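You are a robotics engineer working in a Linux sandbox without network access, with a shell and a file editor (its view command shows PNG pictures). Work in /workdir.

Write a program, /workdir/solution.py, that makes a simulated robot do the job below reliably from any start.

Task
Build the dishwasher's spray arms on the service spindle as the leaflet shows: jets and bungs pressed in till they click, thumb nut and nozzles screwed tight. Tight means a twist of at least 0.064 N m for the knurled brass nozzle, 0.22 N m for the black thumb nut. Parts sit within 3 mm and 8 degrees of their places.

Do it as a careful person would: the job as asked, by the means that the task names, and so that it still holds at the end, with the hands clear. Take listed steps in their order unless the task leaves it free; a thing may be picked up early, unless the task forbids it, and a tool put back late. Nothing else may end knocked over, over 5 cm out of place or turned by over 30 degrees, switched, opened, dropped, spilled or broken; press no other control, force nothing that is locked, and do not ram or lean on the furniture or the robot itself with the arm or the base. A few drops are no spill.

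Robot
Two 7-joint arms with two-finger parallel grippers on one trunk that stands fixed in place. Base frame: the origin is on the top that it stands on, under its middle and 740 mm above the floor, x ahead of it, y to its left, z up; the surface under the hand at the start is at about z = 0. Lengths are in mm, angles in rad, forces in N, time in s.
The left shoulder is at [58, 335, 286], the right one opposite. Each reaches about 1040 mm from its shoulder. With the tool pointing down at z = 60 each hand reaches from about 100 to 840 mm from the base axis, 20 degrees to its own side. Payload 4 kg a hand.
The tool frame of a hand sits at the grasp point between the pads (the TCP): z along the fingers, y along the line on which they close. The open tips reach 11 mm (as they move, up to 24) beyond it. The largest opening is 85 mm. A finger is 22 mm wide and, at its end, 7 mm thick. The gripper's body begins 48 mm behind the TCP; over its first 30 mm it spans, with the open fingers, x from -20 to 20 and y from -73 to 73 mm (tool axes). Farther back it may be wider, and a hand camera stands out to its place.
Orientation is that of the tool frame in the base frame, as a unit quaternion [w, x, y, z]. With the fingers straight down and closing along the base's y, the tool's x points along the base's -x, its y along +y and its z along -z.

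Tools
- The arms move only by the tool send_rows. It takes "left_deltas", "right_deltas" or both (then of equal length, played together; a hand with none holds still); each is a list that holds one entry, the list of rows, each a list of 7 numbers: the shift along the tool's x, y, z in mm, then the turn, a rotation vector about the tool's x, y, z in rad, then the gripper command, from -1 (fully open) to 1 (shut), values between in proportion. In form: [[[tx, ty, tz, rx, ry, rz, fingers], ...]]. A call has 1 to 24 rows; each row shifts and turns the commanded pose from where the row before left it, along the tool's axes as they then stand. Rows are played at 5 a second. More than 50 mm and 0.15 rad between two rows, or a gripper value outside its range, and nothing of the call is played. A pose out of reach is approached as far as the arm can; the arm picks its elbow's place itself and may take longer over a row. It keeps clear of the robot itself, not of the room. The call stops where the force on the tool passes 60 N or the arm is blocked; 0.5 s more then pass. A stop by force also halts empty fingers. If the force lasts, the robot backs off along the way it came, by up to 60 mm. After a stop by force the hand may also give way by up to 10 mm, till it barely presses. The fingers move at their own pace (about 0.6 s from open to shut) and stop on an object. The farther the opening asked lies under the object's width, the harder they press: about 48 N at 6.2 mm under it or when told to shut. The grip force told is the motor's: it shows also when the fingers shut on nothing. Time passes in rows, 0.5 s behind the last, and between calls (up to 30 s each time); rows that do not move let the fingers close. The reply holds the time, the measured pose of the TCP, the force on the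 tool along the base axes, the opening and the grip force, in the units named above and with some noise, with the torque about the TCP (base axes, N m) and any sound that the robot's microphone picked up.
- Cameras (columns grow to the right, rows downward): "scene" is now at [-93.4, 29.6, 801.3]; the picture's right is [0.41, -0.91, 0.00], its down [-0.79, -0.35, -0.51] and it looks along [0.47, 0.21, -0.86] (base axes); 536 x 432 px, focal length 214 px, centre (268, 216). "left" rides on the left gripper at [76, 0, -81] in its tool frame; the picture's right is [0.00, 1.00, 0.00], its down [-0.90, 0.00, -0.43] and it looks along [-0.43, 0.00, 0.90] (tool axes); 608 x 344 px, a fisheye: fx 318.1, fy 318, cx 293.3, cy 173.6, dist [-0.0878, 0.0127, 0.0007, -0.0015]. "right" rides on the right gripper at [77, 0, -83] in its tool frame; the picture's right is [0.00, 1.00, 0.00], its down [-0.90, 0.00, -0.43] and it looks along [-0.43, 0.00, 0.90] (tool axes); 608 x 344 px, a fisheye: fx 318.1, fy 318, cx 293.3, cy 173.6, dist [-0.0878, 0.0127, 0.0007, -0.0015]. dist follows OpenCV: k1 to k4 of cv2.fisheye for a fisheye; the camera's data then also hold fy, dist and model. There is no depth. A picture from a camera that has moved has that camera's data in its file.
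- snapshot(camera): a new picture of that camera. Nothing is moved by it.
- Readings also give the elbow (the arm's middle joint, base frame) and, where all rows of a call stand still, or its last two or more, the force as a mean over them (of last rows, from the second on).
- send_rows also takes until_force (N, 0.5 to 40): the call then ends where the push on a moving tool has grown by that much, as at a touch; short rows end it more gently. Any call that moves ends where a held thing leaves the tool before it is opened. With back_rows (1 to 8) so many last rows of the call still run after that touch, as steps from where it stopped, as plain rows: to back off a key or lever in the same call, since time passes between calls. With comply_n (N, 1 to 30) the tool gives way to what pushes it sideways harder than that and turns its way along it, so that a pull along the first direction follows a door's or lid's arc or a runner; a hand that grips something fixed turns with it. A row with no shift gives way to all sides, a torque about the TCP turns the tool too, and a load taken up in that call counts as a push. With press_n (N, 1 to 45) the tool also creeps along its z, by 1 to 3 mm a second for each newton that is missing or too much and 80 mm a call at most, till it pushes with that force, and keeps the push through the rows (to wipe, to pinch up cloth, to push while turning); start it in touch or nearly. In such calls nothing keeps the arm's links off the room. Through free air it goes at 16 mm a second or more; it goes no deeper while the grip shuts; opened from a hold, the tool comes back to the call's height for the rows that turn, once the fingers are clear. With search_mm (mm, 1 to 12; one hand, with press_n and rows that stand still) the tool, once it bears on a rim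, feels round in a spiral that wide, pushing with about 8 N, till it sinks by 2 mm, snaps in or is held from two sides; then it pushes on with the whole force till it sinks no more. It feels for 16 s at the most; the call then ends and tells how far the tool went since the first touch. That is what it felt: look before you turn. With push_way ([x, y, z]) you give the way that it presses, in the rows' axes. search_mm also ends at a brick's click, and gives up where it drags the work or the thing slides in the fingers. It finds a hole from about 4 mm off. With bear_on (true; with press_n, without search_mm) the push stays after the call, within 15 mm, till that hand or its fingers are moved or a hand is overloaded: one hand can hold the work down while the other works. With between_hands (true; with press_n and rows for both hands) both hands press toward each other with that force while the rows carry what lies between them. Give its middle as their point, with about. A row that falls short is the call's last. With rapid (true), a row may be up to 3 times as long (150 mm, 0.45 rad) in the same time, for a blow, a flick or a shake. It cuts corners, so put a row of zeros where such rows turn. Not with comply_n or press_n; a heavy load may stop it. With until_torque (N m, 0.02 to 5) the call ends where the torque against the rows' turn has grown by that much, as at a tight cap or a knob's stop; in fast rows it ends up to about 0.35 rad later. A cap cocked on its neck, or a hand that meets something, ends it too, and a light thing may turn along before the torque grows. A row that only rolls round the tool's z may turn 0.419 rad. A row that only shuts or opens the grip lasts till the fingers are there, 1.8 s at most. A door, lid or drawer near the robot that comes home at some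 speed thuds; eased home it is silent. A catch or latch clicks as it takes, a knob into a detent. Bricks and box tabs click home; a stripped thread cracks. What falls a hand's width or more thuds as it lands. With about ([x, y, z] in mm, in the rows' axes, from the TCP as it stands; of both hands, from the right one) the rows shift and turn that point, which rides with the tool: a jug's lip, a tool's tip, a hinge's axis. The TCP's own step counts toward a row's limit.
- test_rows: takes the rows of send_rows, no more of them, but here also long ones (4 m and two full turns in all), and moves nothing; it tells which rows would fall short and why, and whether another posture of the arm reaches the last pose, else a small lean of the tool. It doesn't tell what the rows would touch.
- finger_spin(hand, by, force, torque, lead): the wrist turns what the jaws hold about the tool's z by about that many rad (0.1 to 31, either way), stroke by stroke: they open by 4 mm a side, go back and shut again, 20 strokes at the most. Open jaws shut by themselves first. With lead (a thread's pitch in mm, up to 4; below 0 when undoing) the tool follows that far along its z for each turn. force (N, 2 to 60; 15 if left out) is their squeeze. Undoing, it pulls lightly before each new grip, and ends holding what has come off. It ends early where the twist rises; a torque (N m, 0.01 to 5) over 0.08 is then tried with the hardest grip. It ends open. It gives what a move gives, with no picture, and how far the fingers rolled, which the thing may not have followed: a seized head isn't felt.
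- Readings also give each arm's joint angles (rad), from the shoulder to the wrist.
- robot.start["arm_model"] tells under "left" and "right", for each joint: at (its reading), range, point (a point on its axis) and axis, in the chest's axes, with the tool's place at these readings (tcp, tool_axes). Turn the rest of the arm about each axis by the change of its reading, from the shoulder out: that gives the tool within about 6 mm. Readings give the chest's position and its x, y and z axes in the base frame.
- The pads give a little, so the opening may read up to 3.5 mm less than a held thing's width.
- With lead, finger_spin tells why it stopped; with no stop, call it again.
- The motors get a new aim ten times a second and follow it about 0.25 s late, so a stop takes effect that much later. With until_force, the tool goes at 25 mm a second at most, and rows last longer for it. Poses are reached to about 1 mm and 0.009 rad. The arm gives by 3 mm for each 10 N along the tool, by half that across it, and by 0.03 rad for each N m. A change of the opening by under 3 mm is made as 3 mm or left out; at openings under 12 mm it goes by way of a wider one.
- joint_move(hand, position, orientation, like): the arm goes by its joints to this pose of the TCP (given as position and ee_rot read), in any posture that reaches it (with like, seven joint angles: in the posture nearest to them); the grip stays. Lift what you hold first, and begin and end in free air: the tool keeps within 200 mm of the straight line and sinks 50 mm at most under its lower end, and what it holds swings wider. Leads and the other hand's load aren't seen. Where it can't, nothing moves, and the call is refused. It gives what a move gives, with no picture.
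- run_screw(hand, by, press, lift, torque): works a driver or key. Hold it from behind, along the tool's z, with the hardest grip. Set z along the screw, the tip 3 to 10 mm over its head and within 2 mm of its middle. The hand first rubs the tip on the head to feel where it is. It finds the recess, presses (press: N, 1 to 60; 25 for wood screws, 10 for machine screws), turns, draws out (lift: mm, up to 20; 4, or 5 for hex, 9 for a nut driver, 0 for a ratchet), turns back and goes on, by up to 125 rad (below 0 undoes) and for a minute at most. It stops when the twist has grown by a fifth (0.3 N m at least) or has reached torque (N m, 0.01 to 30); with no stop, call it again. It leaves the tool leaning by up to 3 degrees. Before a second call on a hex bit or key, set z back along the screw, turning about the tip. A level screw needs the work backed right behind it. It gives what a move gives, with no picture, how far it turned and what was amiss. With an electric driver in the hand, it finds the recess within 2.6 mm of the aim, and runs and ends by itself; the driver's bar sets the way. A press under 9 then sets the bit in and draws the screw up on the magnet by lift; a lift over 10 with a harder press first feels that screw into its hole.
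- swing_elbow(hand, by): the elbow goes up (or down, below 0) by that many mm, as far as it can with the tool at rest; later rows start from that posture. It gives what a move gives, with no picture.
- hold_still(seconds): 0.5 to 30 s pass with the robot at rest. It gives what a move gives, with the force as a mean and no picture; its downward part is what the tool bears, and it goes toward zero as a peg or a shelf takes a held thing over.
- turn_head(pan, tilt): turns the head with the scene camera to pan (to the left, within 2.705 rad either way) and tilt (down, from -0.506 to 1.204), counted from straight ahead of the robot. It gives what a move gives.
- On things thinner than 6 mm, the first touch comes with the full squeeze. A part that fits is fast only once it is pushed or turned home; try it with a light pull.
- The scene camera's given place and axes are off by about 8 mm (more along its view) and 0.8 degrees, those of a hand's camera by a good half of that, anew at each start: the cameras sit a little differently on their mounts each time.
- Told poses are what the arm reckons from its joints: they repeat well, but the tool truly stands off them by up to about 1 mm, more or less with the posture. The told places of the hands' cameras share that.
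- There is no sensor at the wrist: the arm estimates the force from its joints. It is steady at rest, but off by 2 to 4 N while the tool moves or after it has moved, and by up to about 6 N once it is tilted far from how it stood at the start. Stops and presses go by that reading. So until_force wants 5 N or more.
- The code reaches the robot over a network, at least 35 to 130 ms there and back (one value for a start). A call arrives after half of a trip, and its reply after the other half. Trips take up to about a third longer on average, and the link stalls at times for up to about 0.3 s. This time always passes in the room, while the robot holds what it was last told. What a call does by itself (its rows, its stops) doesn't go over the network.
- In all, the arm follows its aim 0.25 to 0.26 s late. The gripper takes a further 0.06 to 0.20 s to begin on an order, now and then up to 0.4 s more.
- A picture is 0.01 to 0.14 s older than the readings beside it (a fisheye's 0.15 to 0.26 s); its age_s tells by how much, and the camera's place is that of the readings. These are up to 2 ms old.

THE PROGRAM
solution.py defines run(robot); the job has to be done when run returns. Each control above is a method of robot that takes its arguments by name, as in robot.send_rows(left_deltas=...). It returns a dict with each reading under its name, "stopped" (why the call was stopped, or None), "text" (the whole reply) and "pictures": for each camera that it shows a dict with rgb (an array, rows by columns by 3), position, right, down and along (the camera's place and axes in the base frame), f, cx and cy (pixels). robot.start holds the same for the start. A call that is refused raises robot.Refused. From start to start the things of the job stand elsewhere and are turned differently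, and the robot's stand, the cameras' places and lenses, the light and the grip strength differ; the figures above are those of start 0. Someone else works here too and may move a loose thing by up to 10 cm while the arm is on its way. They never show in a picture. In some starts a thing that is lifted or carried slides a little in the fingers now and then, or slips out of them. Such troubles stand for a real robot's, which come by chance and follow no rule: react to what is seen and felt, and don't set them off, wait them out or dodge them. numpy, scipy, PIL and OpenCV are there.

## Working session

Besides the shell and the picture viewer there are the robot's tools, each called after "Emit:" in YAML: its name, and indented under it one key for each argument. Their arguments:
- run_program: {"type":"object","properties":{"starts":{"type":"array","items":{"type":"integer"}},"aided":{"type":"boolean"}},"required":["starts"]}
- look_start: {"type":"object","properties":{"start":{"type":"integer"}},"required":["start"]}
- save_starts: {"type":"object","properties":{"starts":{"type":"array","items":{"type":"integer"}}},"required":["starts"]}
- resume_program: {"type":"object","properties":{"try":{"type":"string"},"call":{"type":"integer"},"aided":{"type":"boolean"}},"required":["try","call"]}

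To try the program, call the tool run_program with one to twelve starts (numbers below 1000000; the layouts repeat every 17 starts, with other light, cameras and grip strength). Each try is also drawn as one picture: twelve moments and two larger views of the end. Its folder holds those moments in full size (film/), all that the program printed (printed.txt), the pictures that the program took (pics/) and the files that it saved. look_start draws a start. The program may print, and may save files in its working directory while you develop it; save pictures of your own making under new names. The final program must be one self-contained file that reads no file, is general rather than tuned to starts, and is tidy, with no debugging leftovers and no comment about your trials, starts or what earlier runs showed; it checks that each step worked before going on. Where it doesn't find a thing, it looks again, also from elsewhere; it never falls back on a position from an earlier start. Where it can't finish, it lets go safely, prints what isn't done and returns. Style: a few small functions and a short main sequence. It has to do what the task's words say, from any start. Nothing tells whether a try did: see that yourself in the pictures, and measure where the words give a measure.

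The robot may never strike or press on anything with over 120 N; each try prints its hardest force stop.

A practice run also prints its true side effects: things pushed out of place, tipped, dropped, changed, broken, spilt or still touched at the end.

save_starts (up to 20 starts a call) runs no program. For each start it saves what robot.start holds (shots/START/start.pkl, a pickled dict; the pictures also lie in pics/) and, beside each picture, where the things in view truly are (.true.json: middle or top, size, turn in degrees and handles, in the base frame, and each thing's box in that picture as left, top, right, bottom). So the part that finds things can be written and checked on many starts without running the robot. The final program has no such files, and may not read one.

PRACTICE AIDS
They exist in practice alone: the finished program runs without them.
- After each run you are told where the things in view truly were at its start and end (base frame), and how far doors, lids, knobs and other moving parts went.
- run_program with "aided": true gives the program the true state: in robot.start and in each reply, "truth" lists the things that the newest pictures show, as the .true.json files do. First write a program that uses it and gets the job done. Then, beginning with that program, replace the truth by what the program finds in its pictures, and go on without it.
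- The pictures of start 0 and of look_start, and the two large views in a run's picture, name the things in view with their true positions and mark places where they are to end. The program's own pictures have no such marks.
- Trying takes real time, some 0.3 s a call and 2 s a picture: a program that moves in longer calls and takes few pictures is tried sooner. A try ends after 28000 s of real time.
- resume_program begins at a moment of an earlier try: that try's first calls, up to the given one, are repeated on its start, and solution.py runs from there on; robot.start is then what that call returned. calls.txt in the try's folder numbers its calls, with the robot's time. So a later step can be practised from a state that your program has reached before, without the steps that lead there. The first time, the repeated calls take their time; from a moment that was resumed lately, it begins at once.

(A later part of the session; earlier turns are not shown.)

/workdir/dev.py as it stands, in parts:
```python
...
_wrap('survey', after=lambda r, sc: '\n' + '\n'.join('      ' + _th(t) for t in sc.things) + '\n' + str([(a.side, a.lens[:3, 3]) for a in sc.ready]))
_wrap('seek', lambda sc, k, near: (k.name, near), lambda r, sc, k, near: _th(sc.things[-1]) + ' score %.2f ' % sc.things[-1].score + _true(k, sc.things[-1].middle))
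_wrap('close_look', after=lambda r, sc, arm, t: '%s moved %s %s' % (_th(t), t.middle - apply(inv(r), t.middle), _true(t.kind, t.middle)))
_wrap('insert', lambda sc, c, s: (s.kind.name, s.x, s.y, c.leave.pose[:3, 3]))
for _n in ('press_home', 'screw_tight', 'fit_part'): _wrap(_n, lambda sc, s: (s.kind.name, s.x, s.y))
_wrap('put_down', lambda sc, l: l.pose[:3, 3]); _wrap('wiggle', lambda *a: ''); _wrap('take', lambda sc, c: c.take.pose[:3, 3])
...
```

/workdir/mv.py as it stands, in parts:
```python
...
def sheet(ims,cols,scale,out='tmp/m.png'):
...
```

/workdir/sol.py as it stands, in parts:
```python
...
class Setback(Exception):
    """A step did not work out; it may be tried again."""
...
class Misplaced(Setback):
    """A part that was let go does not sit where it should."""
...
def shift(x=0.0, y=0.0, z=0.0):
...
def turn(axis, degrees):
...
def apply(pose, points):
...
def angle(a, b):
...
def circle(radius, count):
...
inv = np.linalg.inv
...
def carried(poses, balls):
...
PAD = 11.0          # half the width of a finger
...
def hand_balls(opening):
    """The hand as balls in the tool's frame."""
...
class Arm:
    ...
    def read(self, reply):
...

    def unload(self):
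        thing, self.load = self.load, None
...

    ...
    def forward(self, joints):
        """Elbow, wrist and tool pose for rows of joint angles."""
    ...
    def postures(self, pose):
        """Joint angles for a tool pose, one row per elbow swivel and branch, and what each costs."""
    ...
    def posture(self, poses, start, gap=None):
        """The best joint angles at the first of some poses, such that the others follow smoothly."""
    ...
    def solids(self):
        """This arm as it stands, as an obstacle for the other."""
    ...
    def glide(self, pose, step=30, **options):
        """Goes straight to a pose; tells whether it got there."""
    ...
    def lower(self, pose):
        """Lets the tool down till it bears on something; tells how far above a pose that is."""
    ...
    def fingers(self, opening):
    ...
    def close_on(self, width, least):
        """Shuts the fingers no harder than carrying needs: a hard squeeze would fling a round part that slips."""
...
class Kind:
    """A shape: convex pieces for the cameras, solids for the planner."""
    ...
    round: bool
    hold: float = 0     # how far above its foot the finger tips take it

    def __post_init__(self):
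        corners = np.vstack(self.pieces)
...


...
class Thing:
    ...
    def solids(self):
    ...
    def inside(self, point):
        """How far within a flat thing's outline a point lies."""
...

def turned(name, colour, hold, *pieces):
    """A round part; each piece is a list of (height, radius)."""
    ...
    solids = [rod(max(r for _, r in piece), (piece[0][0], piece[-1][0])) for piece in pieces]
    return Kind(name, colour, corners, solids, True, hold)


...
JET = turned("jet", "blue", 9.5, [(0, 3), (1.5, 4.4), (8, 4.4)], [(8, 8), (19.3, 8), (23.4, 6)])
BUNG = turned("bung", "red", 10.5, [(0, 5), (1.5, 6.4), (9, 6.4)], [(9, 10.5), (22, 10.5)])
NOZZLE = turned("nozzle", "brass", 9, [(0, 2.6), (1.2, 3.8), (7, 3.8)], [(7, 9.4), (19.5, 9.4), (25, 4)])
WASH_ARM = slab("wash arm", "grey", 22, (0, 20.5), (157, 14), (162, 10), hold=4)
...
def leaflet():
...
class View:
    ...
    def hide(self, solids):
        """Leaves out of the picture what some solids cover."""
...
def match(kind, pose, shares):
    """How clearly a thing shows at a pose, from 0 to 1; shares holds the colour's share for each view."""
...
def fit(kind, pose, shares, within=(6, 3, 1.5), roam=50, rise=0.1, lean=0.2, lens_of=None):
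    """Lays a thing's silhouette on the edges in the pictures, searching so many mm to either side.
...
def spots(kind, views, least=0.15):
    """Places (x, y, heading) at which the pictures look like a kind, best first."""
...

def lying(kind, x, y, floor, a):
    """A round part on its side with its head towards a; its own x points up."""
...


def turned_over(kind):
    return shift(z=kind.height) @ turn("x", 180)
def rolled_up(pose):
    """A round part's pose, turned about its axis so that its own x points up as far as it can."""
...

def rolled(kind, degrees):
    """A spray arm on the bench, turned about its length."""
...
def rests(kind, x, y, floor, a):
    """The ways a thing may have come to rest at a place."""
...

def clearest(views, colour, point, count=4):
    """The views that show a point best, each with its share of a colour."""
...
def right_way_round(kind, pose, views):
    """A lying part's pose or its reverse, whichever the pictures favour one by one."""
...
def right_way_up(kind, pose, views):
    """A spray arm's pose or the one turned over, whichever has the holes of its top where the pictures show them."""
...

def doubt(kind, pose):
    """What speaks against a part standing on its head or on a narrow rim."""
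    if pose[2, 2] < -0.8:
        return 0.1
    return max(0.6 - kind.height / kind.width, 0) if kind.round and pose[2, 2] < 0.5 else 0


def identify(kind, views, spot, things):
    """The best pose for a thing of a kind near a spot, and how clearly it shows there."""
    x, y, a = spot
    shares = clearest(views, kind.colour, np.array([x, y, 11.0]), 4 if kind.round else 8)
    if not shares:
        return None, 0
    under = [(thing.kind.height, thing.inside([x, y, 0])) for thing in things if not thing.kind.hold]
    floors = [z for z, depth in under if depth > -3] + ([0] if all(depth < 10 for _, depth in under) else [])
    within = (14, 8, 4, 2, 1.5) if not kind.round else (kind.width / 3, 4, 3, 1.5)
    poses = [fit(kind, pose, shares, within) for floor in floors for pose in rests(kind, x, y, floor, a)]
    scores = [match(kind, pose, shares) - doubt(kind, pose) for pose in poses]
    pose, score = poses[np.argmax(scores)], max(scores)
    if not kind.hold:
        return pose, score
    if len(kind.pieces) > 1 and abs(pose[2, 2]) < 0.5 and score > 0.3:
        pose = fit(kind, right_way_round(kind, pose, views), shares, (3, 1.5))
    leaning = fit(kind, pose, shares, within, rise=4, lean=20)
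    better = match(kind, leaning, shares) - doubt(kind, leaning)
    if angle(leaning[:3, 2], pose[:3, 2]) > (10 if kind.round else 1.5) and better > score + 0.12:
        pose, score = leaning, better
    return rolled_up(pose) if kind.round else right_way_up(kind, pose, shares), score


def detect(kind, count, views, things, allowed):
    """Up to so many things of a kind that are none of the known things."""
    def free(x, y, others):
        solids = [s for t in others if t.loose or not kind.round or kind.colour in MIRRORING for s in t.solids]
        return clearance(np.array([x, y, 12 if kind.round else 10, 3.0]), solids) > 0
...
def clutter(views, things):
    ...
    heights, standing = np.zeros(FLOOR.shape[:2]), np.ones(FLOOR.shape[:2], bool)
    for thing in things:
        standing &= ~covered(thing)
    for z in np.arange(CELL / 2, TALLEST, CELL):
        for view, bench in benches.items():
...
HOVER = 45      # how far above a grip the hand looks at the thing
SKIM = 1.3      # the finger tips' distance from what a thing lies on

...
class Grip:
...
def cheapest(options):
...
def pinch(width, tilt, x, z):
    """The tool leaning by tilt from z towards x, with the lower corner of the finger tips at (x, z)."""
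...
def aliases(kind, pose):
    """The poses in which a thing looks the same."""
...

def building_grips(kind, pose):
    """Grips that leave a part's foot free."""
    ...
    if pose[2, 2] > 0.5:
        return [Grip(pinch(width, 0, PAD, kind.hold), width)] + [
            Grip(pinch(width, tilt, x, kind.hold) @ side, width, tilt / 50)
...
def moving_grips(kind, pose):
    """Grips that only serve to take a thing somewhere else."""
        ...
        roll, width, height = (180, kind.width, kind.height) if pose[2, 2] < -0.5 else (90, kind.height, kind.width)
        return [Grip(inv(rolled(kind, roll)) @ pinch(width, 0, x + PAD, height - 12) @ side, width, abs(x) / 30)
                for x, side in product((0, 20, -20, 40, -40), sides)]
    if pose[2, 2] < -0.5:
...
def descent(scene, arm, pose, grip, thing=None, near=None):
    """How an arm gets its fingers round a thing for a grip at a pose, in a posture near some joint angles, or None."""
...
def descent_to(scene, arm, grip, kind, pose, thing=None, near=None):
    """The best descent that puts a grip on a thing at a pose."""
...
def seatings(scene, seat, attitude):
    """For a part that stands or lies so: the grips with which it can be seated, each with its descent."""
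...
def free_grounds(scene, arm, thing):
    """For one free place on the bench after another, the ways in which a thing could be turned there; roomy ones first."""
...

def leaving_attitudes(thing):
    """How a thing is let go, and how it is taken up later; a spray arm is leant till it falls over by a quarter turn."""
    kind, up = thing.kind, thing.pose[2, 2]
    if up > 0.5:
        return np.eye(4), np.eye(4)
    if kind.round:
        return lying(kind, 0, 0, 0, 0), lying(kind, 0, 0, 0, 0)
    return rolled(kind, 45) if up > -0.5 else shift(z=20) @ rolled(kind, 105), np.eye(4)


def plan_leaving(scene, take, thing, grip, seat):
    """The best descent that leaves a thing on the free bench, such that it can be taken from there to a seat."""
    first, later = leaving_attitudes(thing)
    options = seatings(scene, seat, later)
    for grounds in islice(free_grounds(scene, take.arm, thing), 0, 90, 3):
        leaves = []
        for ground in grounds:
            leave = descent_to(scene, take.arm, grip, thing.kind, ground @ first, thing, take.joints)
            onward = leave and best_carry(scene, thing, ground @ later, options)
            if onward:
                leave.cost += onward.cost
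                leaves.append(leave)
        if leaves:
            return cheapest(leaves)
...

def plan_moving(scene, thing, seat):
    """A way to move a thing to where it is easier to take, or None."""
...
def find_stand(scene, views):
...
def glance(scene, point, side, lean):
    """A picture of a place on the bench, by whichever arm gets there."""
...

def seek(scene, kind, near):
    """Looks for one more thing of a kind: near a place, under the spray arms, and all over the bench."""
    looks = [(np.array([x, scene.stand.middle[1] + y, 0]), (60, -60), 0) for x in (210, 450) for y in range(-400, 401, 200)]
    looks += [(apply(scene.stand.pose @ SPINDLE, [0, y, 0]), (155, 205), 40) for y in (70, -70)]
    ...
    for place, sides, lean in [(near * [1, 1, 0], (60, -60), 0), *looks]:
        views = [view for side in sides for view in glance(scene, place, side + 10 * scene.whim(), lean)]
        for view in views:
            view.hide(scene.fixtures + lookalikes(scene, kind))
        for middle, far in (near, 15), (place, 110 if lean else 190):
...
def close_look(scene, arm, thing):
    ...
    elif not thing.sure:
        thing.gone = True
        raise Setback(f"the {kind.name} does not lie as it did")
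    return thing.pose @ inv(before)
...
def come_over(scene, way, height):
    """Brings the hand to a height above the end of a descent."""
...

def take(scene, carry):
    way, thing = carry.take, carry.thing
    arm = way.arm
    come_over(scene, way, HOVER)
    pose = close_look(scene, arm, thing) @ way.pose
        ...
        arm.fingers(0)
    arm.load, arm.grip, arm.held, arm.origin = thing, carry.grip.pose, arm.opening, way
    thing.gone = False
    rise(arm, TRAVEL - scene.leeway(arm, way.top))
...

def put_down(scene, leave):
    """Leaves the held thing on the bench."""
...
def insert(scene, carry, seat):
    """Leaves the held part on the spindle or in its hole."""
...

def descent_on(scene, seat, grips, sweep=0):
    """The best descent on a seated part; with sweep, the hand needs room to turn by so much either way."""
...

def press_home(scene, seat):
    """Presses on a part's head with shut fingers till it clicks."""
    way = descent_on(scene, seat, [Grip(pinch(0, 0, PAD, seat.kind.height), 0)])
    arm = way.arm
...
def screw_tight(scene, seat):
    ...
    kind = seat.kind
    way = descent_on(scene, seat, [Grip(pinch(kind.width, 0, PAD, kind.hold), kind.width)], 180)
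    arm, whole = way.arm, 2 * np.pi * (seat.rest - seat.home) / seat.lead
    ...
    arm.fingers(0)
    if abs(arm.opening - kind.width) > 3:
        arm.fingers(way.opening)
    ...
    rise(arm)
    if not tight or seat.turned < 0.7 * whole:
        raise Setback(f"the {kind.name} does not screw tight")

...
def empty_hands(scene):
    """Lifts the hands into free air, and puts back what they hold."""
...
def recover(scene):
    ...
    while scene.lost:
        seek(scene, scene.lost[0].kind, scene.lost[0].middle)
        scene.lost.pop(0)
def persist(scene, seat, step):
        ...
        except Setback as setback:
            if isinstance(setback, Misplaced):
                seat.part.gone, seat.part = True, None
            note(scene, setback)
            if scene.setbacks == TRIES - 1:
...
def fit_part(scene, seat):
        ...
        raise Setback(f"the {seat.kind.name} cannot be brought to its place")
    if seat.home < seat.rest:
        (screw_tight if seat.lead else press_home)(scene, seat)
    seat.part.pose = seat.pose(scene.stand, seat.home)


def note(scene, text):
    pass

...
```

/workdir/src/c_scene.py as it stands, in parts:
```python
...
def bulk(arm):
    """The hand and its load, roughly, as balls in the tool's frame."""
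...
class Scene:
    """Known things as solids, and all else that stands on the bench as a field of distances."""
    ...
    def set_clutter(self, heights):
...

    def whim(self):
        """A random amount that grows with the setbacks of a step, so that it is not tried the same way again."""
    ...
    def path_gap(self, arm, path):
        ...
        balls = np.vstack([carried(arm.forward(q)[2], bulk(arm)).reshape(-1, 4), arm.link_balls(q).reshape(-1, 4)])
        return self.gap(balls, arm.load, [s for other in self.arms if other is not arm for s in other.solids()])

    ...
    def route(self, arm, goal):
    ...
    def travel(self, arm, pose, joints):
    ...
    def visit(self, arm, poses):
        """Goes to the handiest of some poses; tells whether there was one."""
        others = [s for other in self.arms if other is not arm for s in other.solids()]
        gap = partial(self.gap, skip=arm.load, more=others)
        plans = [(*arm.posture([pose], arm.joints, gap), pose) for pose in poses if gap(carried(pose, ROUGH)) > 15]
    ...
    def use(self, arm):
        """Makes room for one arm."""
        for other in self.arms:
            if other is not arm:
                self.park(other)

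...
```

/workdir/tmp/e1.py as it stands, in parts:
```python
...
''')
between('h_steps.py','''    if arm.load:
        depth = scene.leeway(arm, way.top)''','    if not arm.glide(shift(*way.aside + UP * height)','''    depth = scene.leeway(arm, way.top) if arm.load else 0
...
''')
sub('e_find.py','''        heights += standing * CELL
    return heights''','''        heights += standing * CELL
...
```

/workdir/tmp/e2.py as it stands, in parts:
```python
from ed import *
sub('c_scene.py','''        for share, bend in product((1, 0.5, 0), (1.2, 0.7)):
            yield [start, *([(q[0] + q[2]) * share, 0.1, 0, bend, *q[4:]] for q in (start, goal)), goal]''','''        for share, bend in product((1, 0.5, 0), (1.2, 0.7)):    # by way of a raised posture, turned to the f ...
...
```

```bash
cd /workdir && cat > tmp/q10.py <<'E'
import sys; sys.path.insert(0,'/workdir')
from vw import *
import re
ims=[]
def inhand(run,kind):
    L=open(f'runs/{run}/log.txt').read().split('\n'); out=[]
    for i,l in enumerate(L):
        if "insert ('%s'"%kind in l:
            for m in L[i+1:i+12]:
                if 'look -> view' in m: out.append(float(m.split()[0])); break
                if 'SETBACK' in m: break
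    return out
for run in ('037_start100','037_start101','037_start102','037_start104'):
    for t in inhand(run,'nozzle'):
        v=views(run,t-.1,t+.1)[0]; ims.append(v.rgb[100:344,170:420]); print(run,t)
v=views('037_start100',1533,1534)[0]; ims.append(v.rgb[60:304,170:420])
sheet(ims,5,1.2)
E
python3 tmp/q10.py
```

```text
037_start100 1261.3
037_start100 1551.7
037_start101 1271.0
037_start101 1435.1
037_start102 1115.9
037_start102 1290.6
037_start104 1177.7
037_start104 1325.1
```

View /workdir/tmp/m.png

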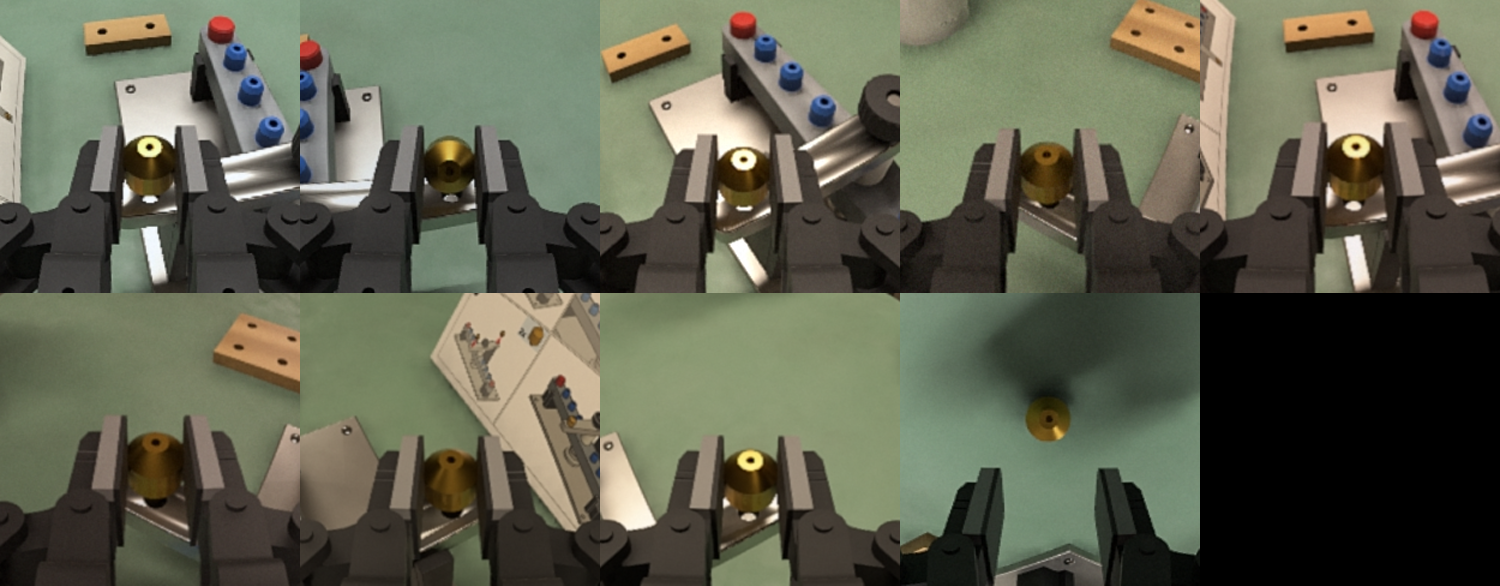

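```bash
cd /workdir && cat > tmp/e3.py <<'E'
from ed import *
# ---- C: leaning rests
sub('b_kinds.py','''    hold: float = 0     # how far above its foot the finger tips take it
''','''    hold: float = 0     # how far above its foot the finger tips take it
    leans: tuple = ()   # the tilts at which it can rest on two of its rims
''')
sub('b_kinds.py','def turned(name, colour, hold, *pieces):','def turned(name, colour, hold, *pieces, leans=()):')
sub('b_kinds.py','return Kind(name, colour, corners, solids, True, hold)','return Kind(name, colour, corners, solids, True, hold, leans)')
sub('b_kinds.py','[(9, 10.5), (22, 10.5)])','[(9, 10.5), (22, 10.5)], leans=(61,))')
sub('b_kinds.py','[(7, 9.4), (19.5, 9.4), (25, 4)])','[(7, 9.4), (19.5, 9.4), (25, 4)],\n                leans=(46, 135))')
between('e_find.py','def lying(kind, x, y, floor, a):','def turned_over(kind):','''def settled(kind, axis, degrees):
    """A thing turned about its middle and let down onto the bench."""
    pose = turn(axis, degrees) @ shift(*-kind.middle)
    return shift(z=-apply(pose, np.vstack(kind.pieces))[:, 2].min()) @ pose


''')
between('e_find.py','def rolled(kind, degrees):','def clearest(','''def rests(kind, ground):
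    """The ways a thing may have come to rest at a place."""
    if not kind.round:
        on_edge = [ground @ turn("y", taper) @ settled(kind, "x", 90) for taper in (-2, 0, 2) if kind.hold]
        return [ground, *on_edge]
    headed = len(kind.pieces) > 1
    return [ground] + [ground @ turned_over(kind)] * headed + [
        ground @ turn("z", a) @ settled(kind, "y", -tilt)
        for tilt, a in product((90, *kind.leans), range(0, 360 if headed else 180, 45))]


def floor_at(things, point):
    """The height of what a part at a point lies on."""
    return max([0] + [thing.kind.height for thing in things if not thing.kind.hold and thing.inside(point) > -3])


''')
between('e_find.py','def doubt(kind, pose):','def detect(','''def doubt(kind, pose):
    """What speaks against a part leaning, or standing on its head or on a narrow rim."""
    if pose[2, 2] < -0.8:
        return 0.1
    if not kind.round or pose[2, 2] > 0.8:
        return 0
    return max(0.6 - kind.height / kind.width, 0) + 0.03 * (abs(pose[2, 2]) > 0.3)


def identify(kind, views, spot, things):
    """The best pose for a thing of a kind near a spot, and how clearly it shows there."""
    x, y, a = spot
    shares = clearest(views, kind.colour, np.array([x, y, 11.0]), 4 if kind.round else 8)
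    if not shares:
        return None, 0
    within = (14, 8, 4, 2, 1.5) if not kind.round else (kind.width / 3, 4, 3, 1.5)
    fits = [(floor, fit(kind, pose, shares, within))
            for floor in {floor_at(things, point) for point in circle(12, 8) + [x, y, 0]}
            for pose in rests(kind, shift(x, y, floor) @ turn("z", a))]
    scores = [match(kind, pose, shares) - doubt(kind, pose) - 0.15 * (floor != floor_at(things, apply(pose, kind.middle)))
              for floor, pose in fits]
    pose, score = fits[np.argmax(scores)][1], max(scores)
    if not kind.hold:
        return pose, score
    if len(kind.pieces) > 1 and abs(pose[2, 2]) < 0.3 < score:
        pose = fit(kind, right_way_round(kind, pose, views), shares, (3, 1.5))
    leaning = fit(kind, pose, shares, within, rise=4, lean=20)
    better = match(kind, leaning, shares) - doubt(kind, leaning)
    if angle(leaning[:3, 2], pose[:3, 2]) > (10 if kind.round else 1.5) and better > score + 0.12:
        pose, score = leaning, better
    return rolled_up(pose) if kind.round else right_way_up(kind, pose, shares), score


''')
between('g_look.py','def seek(scene, kind, near):','    looks = [','''def seek(scene, lost):
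    """Looks for a lost thing: near its last place, under the spray arms, and all over the bench."""
    kind, near = lost.kind, lost.middle
''')
sub('g_look.py','''        views = [view for side in sides for view in glance(scene, place, side + 10 * scene.whim(), lean)]
''','''        views = [view for side in sides for view in glance(scene, place, side + 10 * scene.whim(), lean)]
        views += lost.views
''')
sub('g_look.py','''        thing.gone = True
        raise Setback(f"the {kind.name} does not lie as it did")''','''        thing.gone, thing.views = True, (view,)
        raise Setback(f"the {kind.name} does not lie as it did")''')
sub('h_steps.py','''        seek(scene, scene.lost[0].kind, scene.lost[0].middle)''','''        seek(scene, scene.lost[0])''')
sub('h_steps.py','''    for thing in things:
        thing.gone = True
''','''    for thing in things:
        thing.gone, thing.views = True, ()
''')
# ---- F: hand-over
sub('b_arm.py','''    def unload(self):''','''    def load_up(self, thing, grip, origin):
        """Notes what the hand holds, how, and the descent by which it can put it back."""
        self.load, self.grip, self.held, self.origin = thing, grip, self.opening, origin

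    def unload(self):''')
sub('f_plan.py','inv(rolled(kind, roll))','inv(settled(kind, "x", roll))')
sub('f_plan.py','for x, side in product((0, 20, -20, 40, -40), sides)]','for x, side in product((20, -20, 40, -40, 70, -70), sides)]')
between('f_plan.py','def leaving_attitudes(thing):','    options = seatings(scene, seat, later)','''def leaving_attitudes(thing):
    """How a thing is let go, and how it is taken up later; a spray arm on its edge is leant till it falls flat."""
    kind, up = thing.kind, thing.pose[2, 2]
    if kind.round:
        return [np.eye(4) if up > 0.5 else settled(kind, "y", -90)] * 2
    return settled(kind, "x", 45 * (abs(up) < 0.5)), np.eye(4)


def counter_grip(kind, grip):
    """The other hand's grip on a spray arm, from its other face."""
    return turn("z", 180) @ turned_over(kind) @ grip


def plan_leaving(scene, take, thing, grip, seat):
    """The best descent that leaves a thing on the free bench, such that it can be taken from there to a seat.

    A spray arm that lies upside down is left there by the other hand.
    """
    arm, near = take.arm, take.joints
    if not thing.kind.round and thing.pose[2, 2] < -0.5:
        arm, near, grip = scene.other(arm), None, replace(grip, pose=counter_grip(thing.kind, grip.pose))
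    first, later = leaving_attitudes(thing)
''')
sub('f_plan.py','islice(free_grounds(scene, take.arm, thing), 0, 90, 3)','islice(free_grounds(scene, arm, thing), 0, 90, 3)')
sub('f_plan.py','descent_to(scene, take.arm, grip, thing.kind, ground @ first, thing, take.joints)','descent_to(scene, arm, grip, thing.kind, ground @ first, thing, near)')
sub('f_plan.py','''def plan_moving(scene, thing, seat):''','''def plan_meeting(scene, giver, taker, across):
    """Where one hand holds its load out to the other, which comes in from across: both tool poses and postures."""
    gap, plans = partial(scene.gap, skip=giver.load), []
    for x, y, z, a, roll in product((300, 400, 500), (0, 120, -120), (200, 280, 360), (0, 30, -30), range(0, 360, 90)):
        pose = shift(x, y, z) @ turn("z", a) @ turn("x", 90 * np.sign(giver.shoulder[1])) @ turn("z", roll)
        ways = [pose, pose @ shift(z=-STANDOFF)], [pose @ across @ shift(z=-STANDOFF), pose @ across]
        if min(gap(carried(way, bulk(arm))) for way, arm in zip(ways, (giver, taker))) > 20:
            (first, effort), (second, more) = (arm.posture(way, arm.joints, gap) for way, arm in zip(ways, (giver, taker)))
            plans.append((effort + more + z / 100 + scene.whim(), (pose, first), (ways[1][0], second)))
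    cost, *plan = min(plans, key=lambda plan: plan[0], default=[np.inf])
    if not np.isfinite(cost):
        raise Setback("the hands find no place to meet")
    return plan


def plan_moving(scene, thing, seat):''')
sub('f_plan.py','''SKIM = 1.3 ''','''STANDOFF = 130  # how far from a held thing the other hand begins to reach for it
SKIM = 1.3 ''')
sub('c_scene.py','''    def whim(self):''','''    def other(self, arm):
        return self.arms[arm is self.arms[0]]

    def whim(self):''')
sub('c_scene.py','[s for other in self.arms if other is not arm for s in other.solids()])','self.other(arm).solids())')
sub('c_scene.py','''        others = [s for other in self.arms if other is not arm for s in other.solids()]
        gap = partial(self.gap, skip=arm.load, more=others)''','''        gap = partial(self.gap, skip=arm.load, more=self.other(arm).solids())''')
sub('c_scene.py','''        for other in self.arms:
            if other is not arm:
                self.park(other)''','''        self.park(self.other(arm))''')
sub('h_steps.py','''    arm.load, arm.grip, arm.held, arm.origin = thing, carry.grip.pose, arm.opening, way
''','''    arm.load_up(thing, carry.grip.pose, way)
''')
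sub('h_steps.py','''def put_down(scene, leave):''','''def hand_over(scene, carry):
    """Passes a spray arm from one hand to the other, which turns it over."""
    giver, taker, thing, width = carry.take.arm, carry.leave.arm, carry.thing, carry.grip.width
    grip = counter_grip(thing.kind, giver.grip)
    offer, wait = plan_meeting(scene, giver, taker, inv(giver.grip) @ grip)
    offered = scene.travel(giver, *offer)
    thing.pose, thing.gone = giver.pose @ inv(giver.grip), True
    if not (offered and scene.travel(taker, *wait)):
        raise Setback("the hands find no way to each other")
    taker.fingers(width + 20)
    caught = taker.glide(thing.pose @ grip, 10, until_force=12) and taker.close_on(width, 0.8 * width)
    if caught:
        taker.fingers(0)
        taker.load_up(giver.unload(), grip, carry.leave)
    free = giver if caught else taker
    free.fingers(width + 20)
    free.glide(free.pose @ shift(z=-STANDOFF), 15)
    if not caught:
        raise Setback(f"the other hand missed the {thing.kind.name}")


def put_down(scene, leave):''')
sub('h_steps.py','''            take(scene, carry)
            return put_down(scene, carry.leave)''','''            take(scene, carry)
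            if carry.leave.arm is not carry.take.arm:
                hand_over(scene, carry)
            return put_down(scene, carry.leave)''')
# ---- E: clearing a seat
between('h_steps.py','def descent_on(scene, seat, grips, sweep=0):','def press_home(','''def descent_on(scene, part, grip, sweep=0):
    """The best descent on a seated part; with sweep, the hand needs room to turn by so much either way."""
    ways = [descent(scene, arm, alias @ grip.pose, grip, part)
            for arm, alias in product(scene.ready, aliases(part.kind, part.pose))]
    for way in filter(None, ways):
        way.cost += 0.7 * way.arm.parked
        if sweep:
            swept = [way.pose @ turn("z", a) for a in np.linspace(-sweep, sweep, sweep // 8)]
            way.cost += max(4 - scene.gap(carried(swept, hand_balls(round(way.opening))), part), 0)
    if not any(ways):
        raise Setback(f"no hand gets at the {part.kind.name}")
    return cheapest(ways)


def clear_seat(scene, seat):
    """Picks up a part that has missed its seat, if it still lies there, to be put back on the bench."""
    kind, part, grip = seat.kind, seat.part, upright_grip(seat.kind)
    seat.part, part.loose, part.gone = None, True, True
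    empty_hands(scene)
    way = descent_on(scene, part, replace(grip, width=kind.width + 22))
    arm, leave = way.arm, plan_leaving(scene, way, part, grip, seat)
    come_over(scene, way, kind.height + 4)
    if leave and arm.lower(way.pose) < 3 and arm.close_on(2 * kind.span, 0.7 * kind.width):
        arm.load_up(part, grip.pose, leave)


''')
sub('h_steps.py','way = descent_on(scene, seat, [Grip(pinch(0, 0, PAD, seat.kind.height), 0)])','way = descent_on(scene, seat.part, Grip(pinch(0, 0, PAD, seat.kind.height), 0))')
sub('h_steps.py','way = descent_on(scene, seat, [Grip(pinch(kind.width, 0, PAD, kind.hold), kind.width)], 180)','way = descent_on(scene, seat.part, upright_grip(kind), 180)')
sub('h_steps.py','if abs(arm.opening - kind.width) > 3:','if not -3 < arm.opening - kind.width < 1.2:')
sub('h_steps.py','''    if not tight or seat.turned < 0.7 * whole:
        raise Setback(''','''    if not tight and seat.turned > 2.5 * whole:
        raise Misplaced(f"the {kind.name} does not take its thread")
    if not tight or seat.turned < 0.7 * whole:
        raise Setback(''')
sub('f_plan.py','''def building_grips(kind, pose):''','''def upright_grip(kind):
    return Grip(pinch(kind.width, 0, PAD, kind.hold), kind.width)


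def building_grips(kind, pose):''')
sub('f_plan.py','return [Grip(pinch(width, 0, PAD, kind.hold), width)] + [','return [upright_grip(kind)] + [')
sub('h_steps.py','''            if isinstance(setback, Misplaced):
                seat.part.gone, seat.part = True, None
''','')
sub('h_steps.py','''    if seat.home < seat.rest:
        (screw_tight if seat.lead else press_home)(scene, seat)
''','''    try:
        if seat.home < seat.rest:
            (screw_tight if seat.lead else press_home)(scene, seat)
    except Misplaced:
        clear_seat(scene, seat)
        raise
''')
E
cd tmp && python3 e3.py && cd .. && sed -i "s/_wrap('seek', lambda sc, k, near: (k.name, near), lambda r, sc, k, near: _th(sc.things\[-1\]) + ' score %.2f ' % sc.things\[-1\].score + _true(k, sc.things\[-1\].middle))/_wrap('seek', lambda sc, l: (l.kind.name, l.middle), lambda r, sc, l: _th(sc.things[-1]) + ' score %.2f ' % sc.things[-1].score + _true(l.kind, sc.things[-1].middle))/" dev.py && sed -i "s/for _n in ('press_home', 'screw_tight', 'fit_part')/_wrap('hand_over', lambda sc, c: c.leave.pose[:3, 3])\nfor _n in ('press_home', 'screw_tight', 'fit_part', 'clear_seat')/" dev.py && sh mk.sh; grep -n "rolled(\|lying(" sol.py; cat tmp/sk.py; cat drop.py; cat mkd.sh
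```

```text
# replay the first looks of the seeks of a run: tmp/sk.py RUN [max]
import sys,re; sys.path.insert(0,'/workdir'); sys.path.insert(0,'/workdir/tmp')
from vw import *
from sc import K,scene
def seeks(run):
    L=open(f'runs/{run}/log.txt').read().split('\n'); out=[]; last=None
    for i,l in enumerate(L):
        if 'SETBACK' in l: last=int(float(l.split()[0])+.001)
        m=re.match(r"\s*([\d.]+) seek \('(.*?)', array\(\[(.*?)\]",l)
        if m and last is not None:
            e=next((x for x in L[i+1:] if 'seek ->' in x or 'SETBACK' in x),None)
            if e: out.append((float(m[1]),float(e.split()[0]),K[m[2]],np.array(m[3].split(','),float),last,e[8:120]))
    return out
def load_scene(run,t,kind,near):
    for tt in (t,t-1,t+1):
        if os.path.exists(f'runs/{run}/scene{tt}.pkl'): sc=scene(run,tt)
    c=[x for x in sc.things if x.kind is kind]
    if c:
        x=min(c,key=lambda x:np.linalg.norm(x.middle-near))
        if np.linalg.norm(x.middle-near)<30: sc.things.remove(x)
    return sc
if __name__=='__main__':
  for run in sys.argv[2:]:
    for t0,t1,kind,near,ts,res in seeks(run)[:int(sys.argv[1])]:
        sc=load_scene(run,ts,kind,near); V=views(run,t0,t1+.1)
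        for v in V: v.hide(sc.fixtures+lookalikes(sc,kind))
        print(run,t0,res)
        for i in range(0,len(V),2):
            for th in detect(kind,2,V[i:i+2],sc.things,partial(in_work_area,sc,V[i].pose[:3,3],260)):
                print('      look',i//2,th.middle.round(1),'up',th.pose[:3,2].round(2),'x',th.pose[:3,0].round(2),'score %.2f'%th.score)


# ======== practice harness: lets go of parts on purpose, to exercise the recoveries ========
import os as _os
_START = int(_os.getcwd().split('start')[-1]); _rng = np.random.default_rng(_START)
_left = {RING: 1, WASH_ARM: 1, JET: 3, BUNG: 2, SLEEVE: 1, RINSE_ARM: 1, NUT: 1, NOZZLE: 2}
_ROLL = _START % 2 == 0
TRIES = 6
_bring = bring_in
def bring_in(scene, carry, seat):
    arm, way = carry.leave.arm, carry.leave
    if _left[seat.kind] > 0:
        _left[seat.kind] -= 1
        if not seat.kind.round and _ROLL:
            a = _rng.choice([-1, 1]) * (60 if _START % 4 else 115); part = arm.pose @ inv(arm.grip); m = apply(part, seat.kind.middle)
            arm.nudge(UP * (20 if abs(a) < 90 else 70), 20); part = arm.pose @ inv(arm.grip)
            for sgn in (1, -1):
                goal = part @ shift(*seat.kind.middle) @ turn('x', sgn * a) @ shift(*-seat.kind.middle) @ arm.grip
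                if scene.gap(carried(goal, ROUGH), arm.load) > 5 and arm.postures(goal) is not None: break
            arm.glide(goal); _log('HARNESS rolls', a)
        else:
            scene.use(arm); depth = scene.leeway(arm, way.top)
            path = scene.route(arm, arm.raised(way.joints, -depth))
            f = _rng.uniform(0.45 if seat.kind.round else 0.1, 0.97) * (len(path) - 1); i = int(f)
            path = [*path[:i + 1], path[i] + (f - i) * (path[i + 1] - path[i])]
            for a, b in zip(path, path[1:]): arm.swing(a, b)
        _log('HARNESS drops', seat.kind.name, apply(arm.pose @ inv(arm.grip), seat.kind.middle))
        arm.fingers(arm.opening + 14)
        raise Setback('harness: not let go')
    _bring(scene, carry, seat)
_persist = persist
def persist(scene, seat, step):
    try: _persist(scene, seat, step)
    except Setback as e:
        print('HARNESS skips', seat.kind.name, e); _log('HARNESS skips', seat.kind.name, e)
        scene.lost = []; scene.things = [t for t in scene.things if not t.gone]
        if seat.kind is WASH_ARM: raise
sh /workdir/mk.sh; cat /workdir/drop.py >> /workdir/solution.py
```

```bash
cd /workdir && cat > tmp/q11.py <<'E'
from sc import *
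import time
for run,t in (('035_start18',565),('037_start105',327)):
  for only in (None,'left'):
    sc=scene(run,t)
    H=sc.heights.copy(); H[:,(H==0).sum(0)<10]=0; sc.set_clutter(H)
    if only: sc.ready=sc.arms[:1]
    for a in sc.arms: park(sc,a)
    th=[t for t in sc.things if t.kind is WASH_ARM][0]; seat=leaflet()[1]; t0=time.time()
    c=plan_moving(sc,th,seat)
    print(run,th.middle,th.pose[2,2],[a.side for a in sc.ready],'%.1fs'%(time.time()-t0))
    if not c: print('  none'); continue
    g,k=c.take.arm,c.leave.arm; print('  ',g.side,c.take.pose[:3,3],c.take.cost,k.side,c.leave.pose[:3,3],c.leave.cost)
    setq(g,c.take.joints); g.opening=41; g.load_up(th,c.grip.pose,c.take); t0=time.time()
    grip=counter_grip(th.kind,g.grip); offer,wait=plan_meeting(sc,g,k,inv(g.grip)@grip)
    print('  ',offer[0][:3,3],offer[0][:3,2],offer[0][:3,0],offer[1],wait[0][:3,3],wait[1],'%.1fs'%(time.time()-t0))
    r=sc.route(g,offer[1]); print('   route',r is not None and [g.forward(q)[2][0,:3,3].round() for q in r]); setq(g,offer[1]); th.pose=g.pose@inv(g.grip)
    r=sc.route(k,wait[1]); print('   route',r is not None and [k.forward(q)[2][0,:3,3].round() for q in r])
E
python3 tmp/q11.py & python3 tmp/v1.py 037_start10{0,1,2,3,4,5,6,7,8,9} 037_start11{0,1}; wait
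```

```text
035_start18 [128.14 137.55   8.67] -0.9991823124057904 ['left', 'right'] 23.8s
  none
035_start18 [128.14 137.55   8.67] -0.9991823124057904 ['left'] 4.4s
   left [131.19  67.56  29.82] 4.829242348233464 right [240.   -29.89  32.32] 5.51638011137301
   [400. 120. 280.] [ 0. -1.  0.] [-1.  0.  0.] [-0.5   0.79 -0.3   2.18 -1.24  1.43 -1.82] [540.   -52.65 280.  ] [-0.24  0.9  -0.27  1.74 -1.41  1.42  1.03] 0.6s
   route [array([131.,  68., 177.]), array([ 210., -227.,  661.]), array([519., 141., 715.]), array([400., 120., 280.])]
   route [array([ 240., -700.,  340.]), array([ 240., -700.,  420.]), array([540., -53., 360.]), array([540., -53., 280.])]
037_start105 [301.23 114.47  10.95] -0.9999991846648005 ['left', 'right'] 0.9s
   left [304.13  94.66  32.26] 1.1700807385414898 right [170.    87.1   32.32] 4.078948759501111
   [500.   0. 200.] [ 0. -1.  0.] [-0. -0. -1.] [-0.12  1.04 -0.24  1.86 -1.52  1.37 -0.26] [ 500.   -172.65  240.  ] [-0.65  1.02 -0.49  1.79 -1.05  1.36  2.61] 0.6s
   route [array([304.,  95., 177.]), array([261.,  72., 100.]), array([267.,  16., 160.]), array([351., -27., 230.]), array([500.,  -0., 200.])]
   route [array([ 240., -700.,  340.]), array([ 240., -700.,  500.]), array([ 500., -173.,  400.]), array([ 500., -173.,  240.])]
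037_start105 [301.23 114.47  10.95] -0.9999991846648005 ['left'] 0.5s
   left [304.13  94.66  32.26] 1.1700807385414898 right [170.    87.1   32.32] 4.2799800542034845
   [500.   0. 200.] [ 0. -1.  0.] [-0. -0. -1.] [-0.12  1.04 -0.24  1.86 -1.52  1.37 -0.26] [ 500.   -172.65  240.  ] [-0.65  1.02 -0.49  1.79 -1.05  1.36  2.61] 0.5s
   route [array([304.,  95., 177.]), array([261.,  72., 100.]), array([267.,  16., 160.]), array([351., -27., 230.]), array([500.,  -0., 200.])]
   route [array([ 240., -700.,  340.]), array([ 240., -700.,  500.]), array([ 500., -173.,  400.]), array([ 500., -173.,  240.])]
037_start100 18 18 [] 14s
037_start101 18 18 [] 17s
037_start102 18 18 [] 15s
037_start103 18 18 [] 17s
037_start104 18 18 [] 16s
037_start105 18 18 [] 17s
037_start106 18 18 ['wash arm [140.2 134.9   9.3] d 9.5 hd 6.4->-174'] 15s
037_start107 18 18 ['jet [173.  270.3   8. ] d 2.9 hd -31.2->150'] 16s
037_start108 18 18 ['rinse arm [301.6 312.1   6.9] d 3.6 hd -92.1->13'] 13s
037_start109 18 18 ['nozzle [  99.5 -163.3    9.4] d 1.2 hd 35.6->-143'] 16s
037_start110 18 18 [] 16s
037_start111 18 18 [] 12s
```

```bash
cd /workdir && cat tmp/src_037/[a-z]_*.py > tmp/sol037.py && cat > tmp/v2.py <<'E'
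import sys,re; sys.path.insert(0,'/workdir')
from vw import *
import sol037 as O, sol as N
for run,name,p in (('037_start106','WASH_ARM',(140,135)),('037_start107','JET',(173,270)),('037_start108','RINSE_ARM',(301.6,312)),('037_start109','NOZZLE',(99.5,-163.3))):
    L=open(f'runs/{run}/log.txt').read(); t=float(re.search(r'([\d.]+) survey ->',L)[1]); V=views(run,0,t)
    sc=Scene([]); find_stand(sc,V)
    for v in V: v.hide(sc.fixtures)
    for M in (O,N):
        k=getattr(M,name); sp=min(M.spots(k,V),key=lambda s:np.hypot(s[0]-p[0],s[1]-p[1]))
        pose,s=M.identify(k,V,sp,sc.things); print(run,M.__name__,apply(pose,k.middle),pose[:3,2],pose[:3,0],round(s,2))
    print([l[:150] for l in L.split('\n') if ('close_look' in l or 'seek ->' in l) and k.name in l and np.hypot(*(np.array(re.search(r'\[(.*?)\]',l)[1].split(),float)[:2]-p))<15])
E
python3 tmp/v2.py
```

```text
037_start106 sol037 [149.55 135.78  10.77] [0. 0. 1.] [ 0.99  0.12 -0.  ] 0.68
037_start106 sol [149.55 135.78  10.77] [0. 0. 1.] [ 0.99  0.12 -0.  ] 0.68
['  229.6 seek -> wash arm [151.3 136.6  11. ] tilt 0 hd 6.6 score 0.91  (1.7s)', '  242.1 close_look -> wash arm [150.5 136.6  11. ] tilt 0 hd 6.6 moved [-0.7  0.  -0. ]  (0.0s)']
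037_start107 sol037 [170.39 271.66   8.04] [ 0.86 -0.5   0.  ] [-0.  0.  1.] 0.9
037_start107 sol [170.39 271.66   8.04] [ 0.86 -0.5   0.  ] [-0.  0.  1.] 0.9
['  468.4 seek -> jet [170.8 271.3   8. ] tilt 90 hd 151.3 score 0.86  (0.8s)', '  474.6 close_look -> jet [171.3 271.1   8. ] tilt 90 hd 152.8 moved [ 0.5 -0.2 -0. ]  (0.0s)']
037_start108 sol037 [299.89 311.23   3.82] [-0.03 -0.01  1.  ] [-0.03 -1.   -0.01] 0.89
037_start108 sol [299.89 311.23   3.82] [-0.03 -0.01  1.  ] [-0.03 -1.   -0.01] 0.89
['  805.8 close_look -> rinse arm [301.2 311.5   6.8] tilt 0 hd -92.1 moved [-0.4 -0.6 -0.1]  (0.1s)']
037_start109 sol037 [  98.51 -163.96    9.39] [0.79 0.61 0.  ] [-0. -0.  1.] 0.96
037_start109 sol [  98.51 -163.96    9.39] [0.79 0.61 0.  ] [-0. -0.  1.] 0.96
[' 1378.2 seek -> nozzle [  99.2 -163.9    9.4] tilt 90 hd -144.5 score 0.91  (1.5s)', ' 1393.8 close_look -> nozzle [  98.6 -164.8    9.4] tilt 90 hd -144.7 moved [-0.6 -0.9 -0. ]  (0.0s)']
```

```bash
cd /workdir && cat > tmp/q12.py <<'E'
from hm import *
import time
sc=scene('035_start18',565)
H=sc.heights.copy(); H[:,(H==0).sum(0)<10]=0; sc.set_clutter(H)
for a in sc.arms: park(sc,a)
th=[t for t in sc.things if t.kind is WASH_ARM][0]; seat=leaflet()[1]
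for grip in moving_grips(th.kind,th.pose):
    print(grip.pose[:3,3],grip.pose[:3,0],[ (t and round(t.cost,1)) for arm in sc.ready for t in [descent_to(sc,arm,grip,th.kind,th.pose,th)]])
for arm in sc.arms:
    t0=time.time(); G=list(free_grounds(sc,arm,th)); print(arm.side,len(G),time.time()-t0,[(g[0][:2,3].round().tolist(),len(g)) for g in G[:90:3]])
sheet([hm(sc,[g[0][:3,3] for g in G],s=4)],1,1)
E
python3 tmp/q12.py
```

```text
[ 20.     0.   -10.32] [-1. -0.  0.] [None, np.float64(1.4)]
[ 20.     0.   -10.32] [ 1. -0. -0.] [None, np.float64(1.4)]
[-20.     0.   -10.32] [-1. -0.  0.] [None, np.float64(1.4)]
[-20.     0.   -10.32] [ 1. -0. -0.] [None, np.float64(1.4)]
[ 40.     0.   -10.32] [-1. -0.  0.] [None, np.float64(2.0)]
[ 40.     0.   -10.32] [ 1. -0. -0.] [None, np.float64(2.1)]
[-40.     0.   -10.32] [-1. -0.  0.] [None, np.float64(2.1)]
[-40.     0.   -10.32] [ 1. -0. -0.] [None, np.float64(2.0)]
[ 70.     0.   -10.32] [-1. -0.  0.] [np.float64(4.8), np.float64(3.0)]
[ 70.     0.   -10.32] [ 1. -0. -0.] [np.float64(4.8), np.float64(3.7)]
[-70.     0.   -10.32] [-1. -0.  0.] [np.float64(4.8), np.float64(3.7)]
[-70.     0.   -10.32] [ 1. -0. -0.] [np.float64(4.8), np.float64(3.0)]
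left 2 5.238471984863281 [([120.0, -70.0], 2)]
right 2 5.254273891448975 [([240.0, -100.0], 2)]
```

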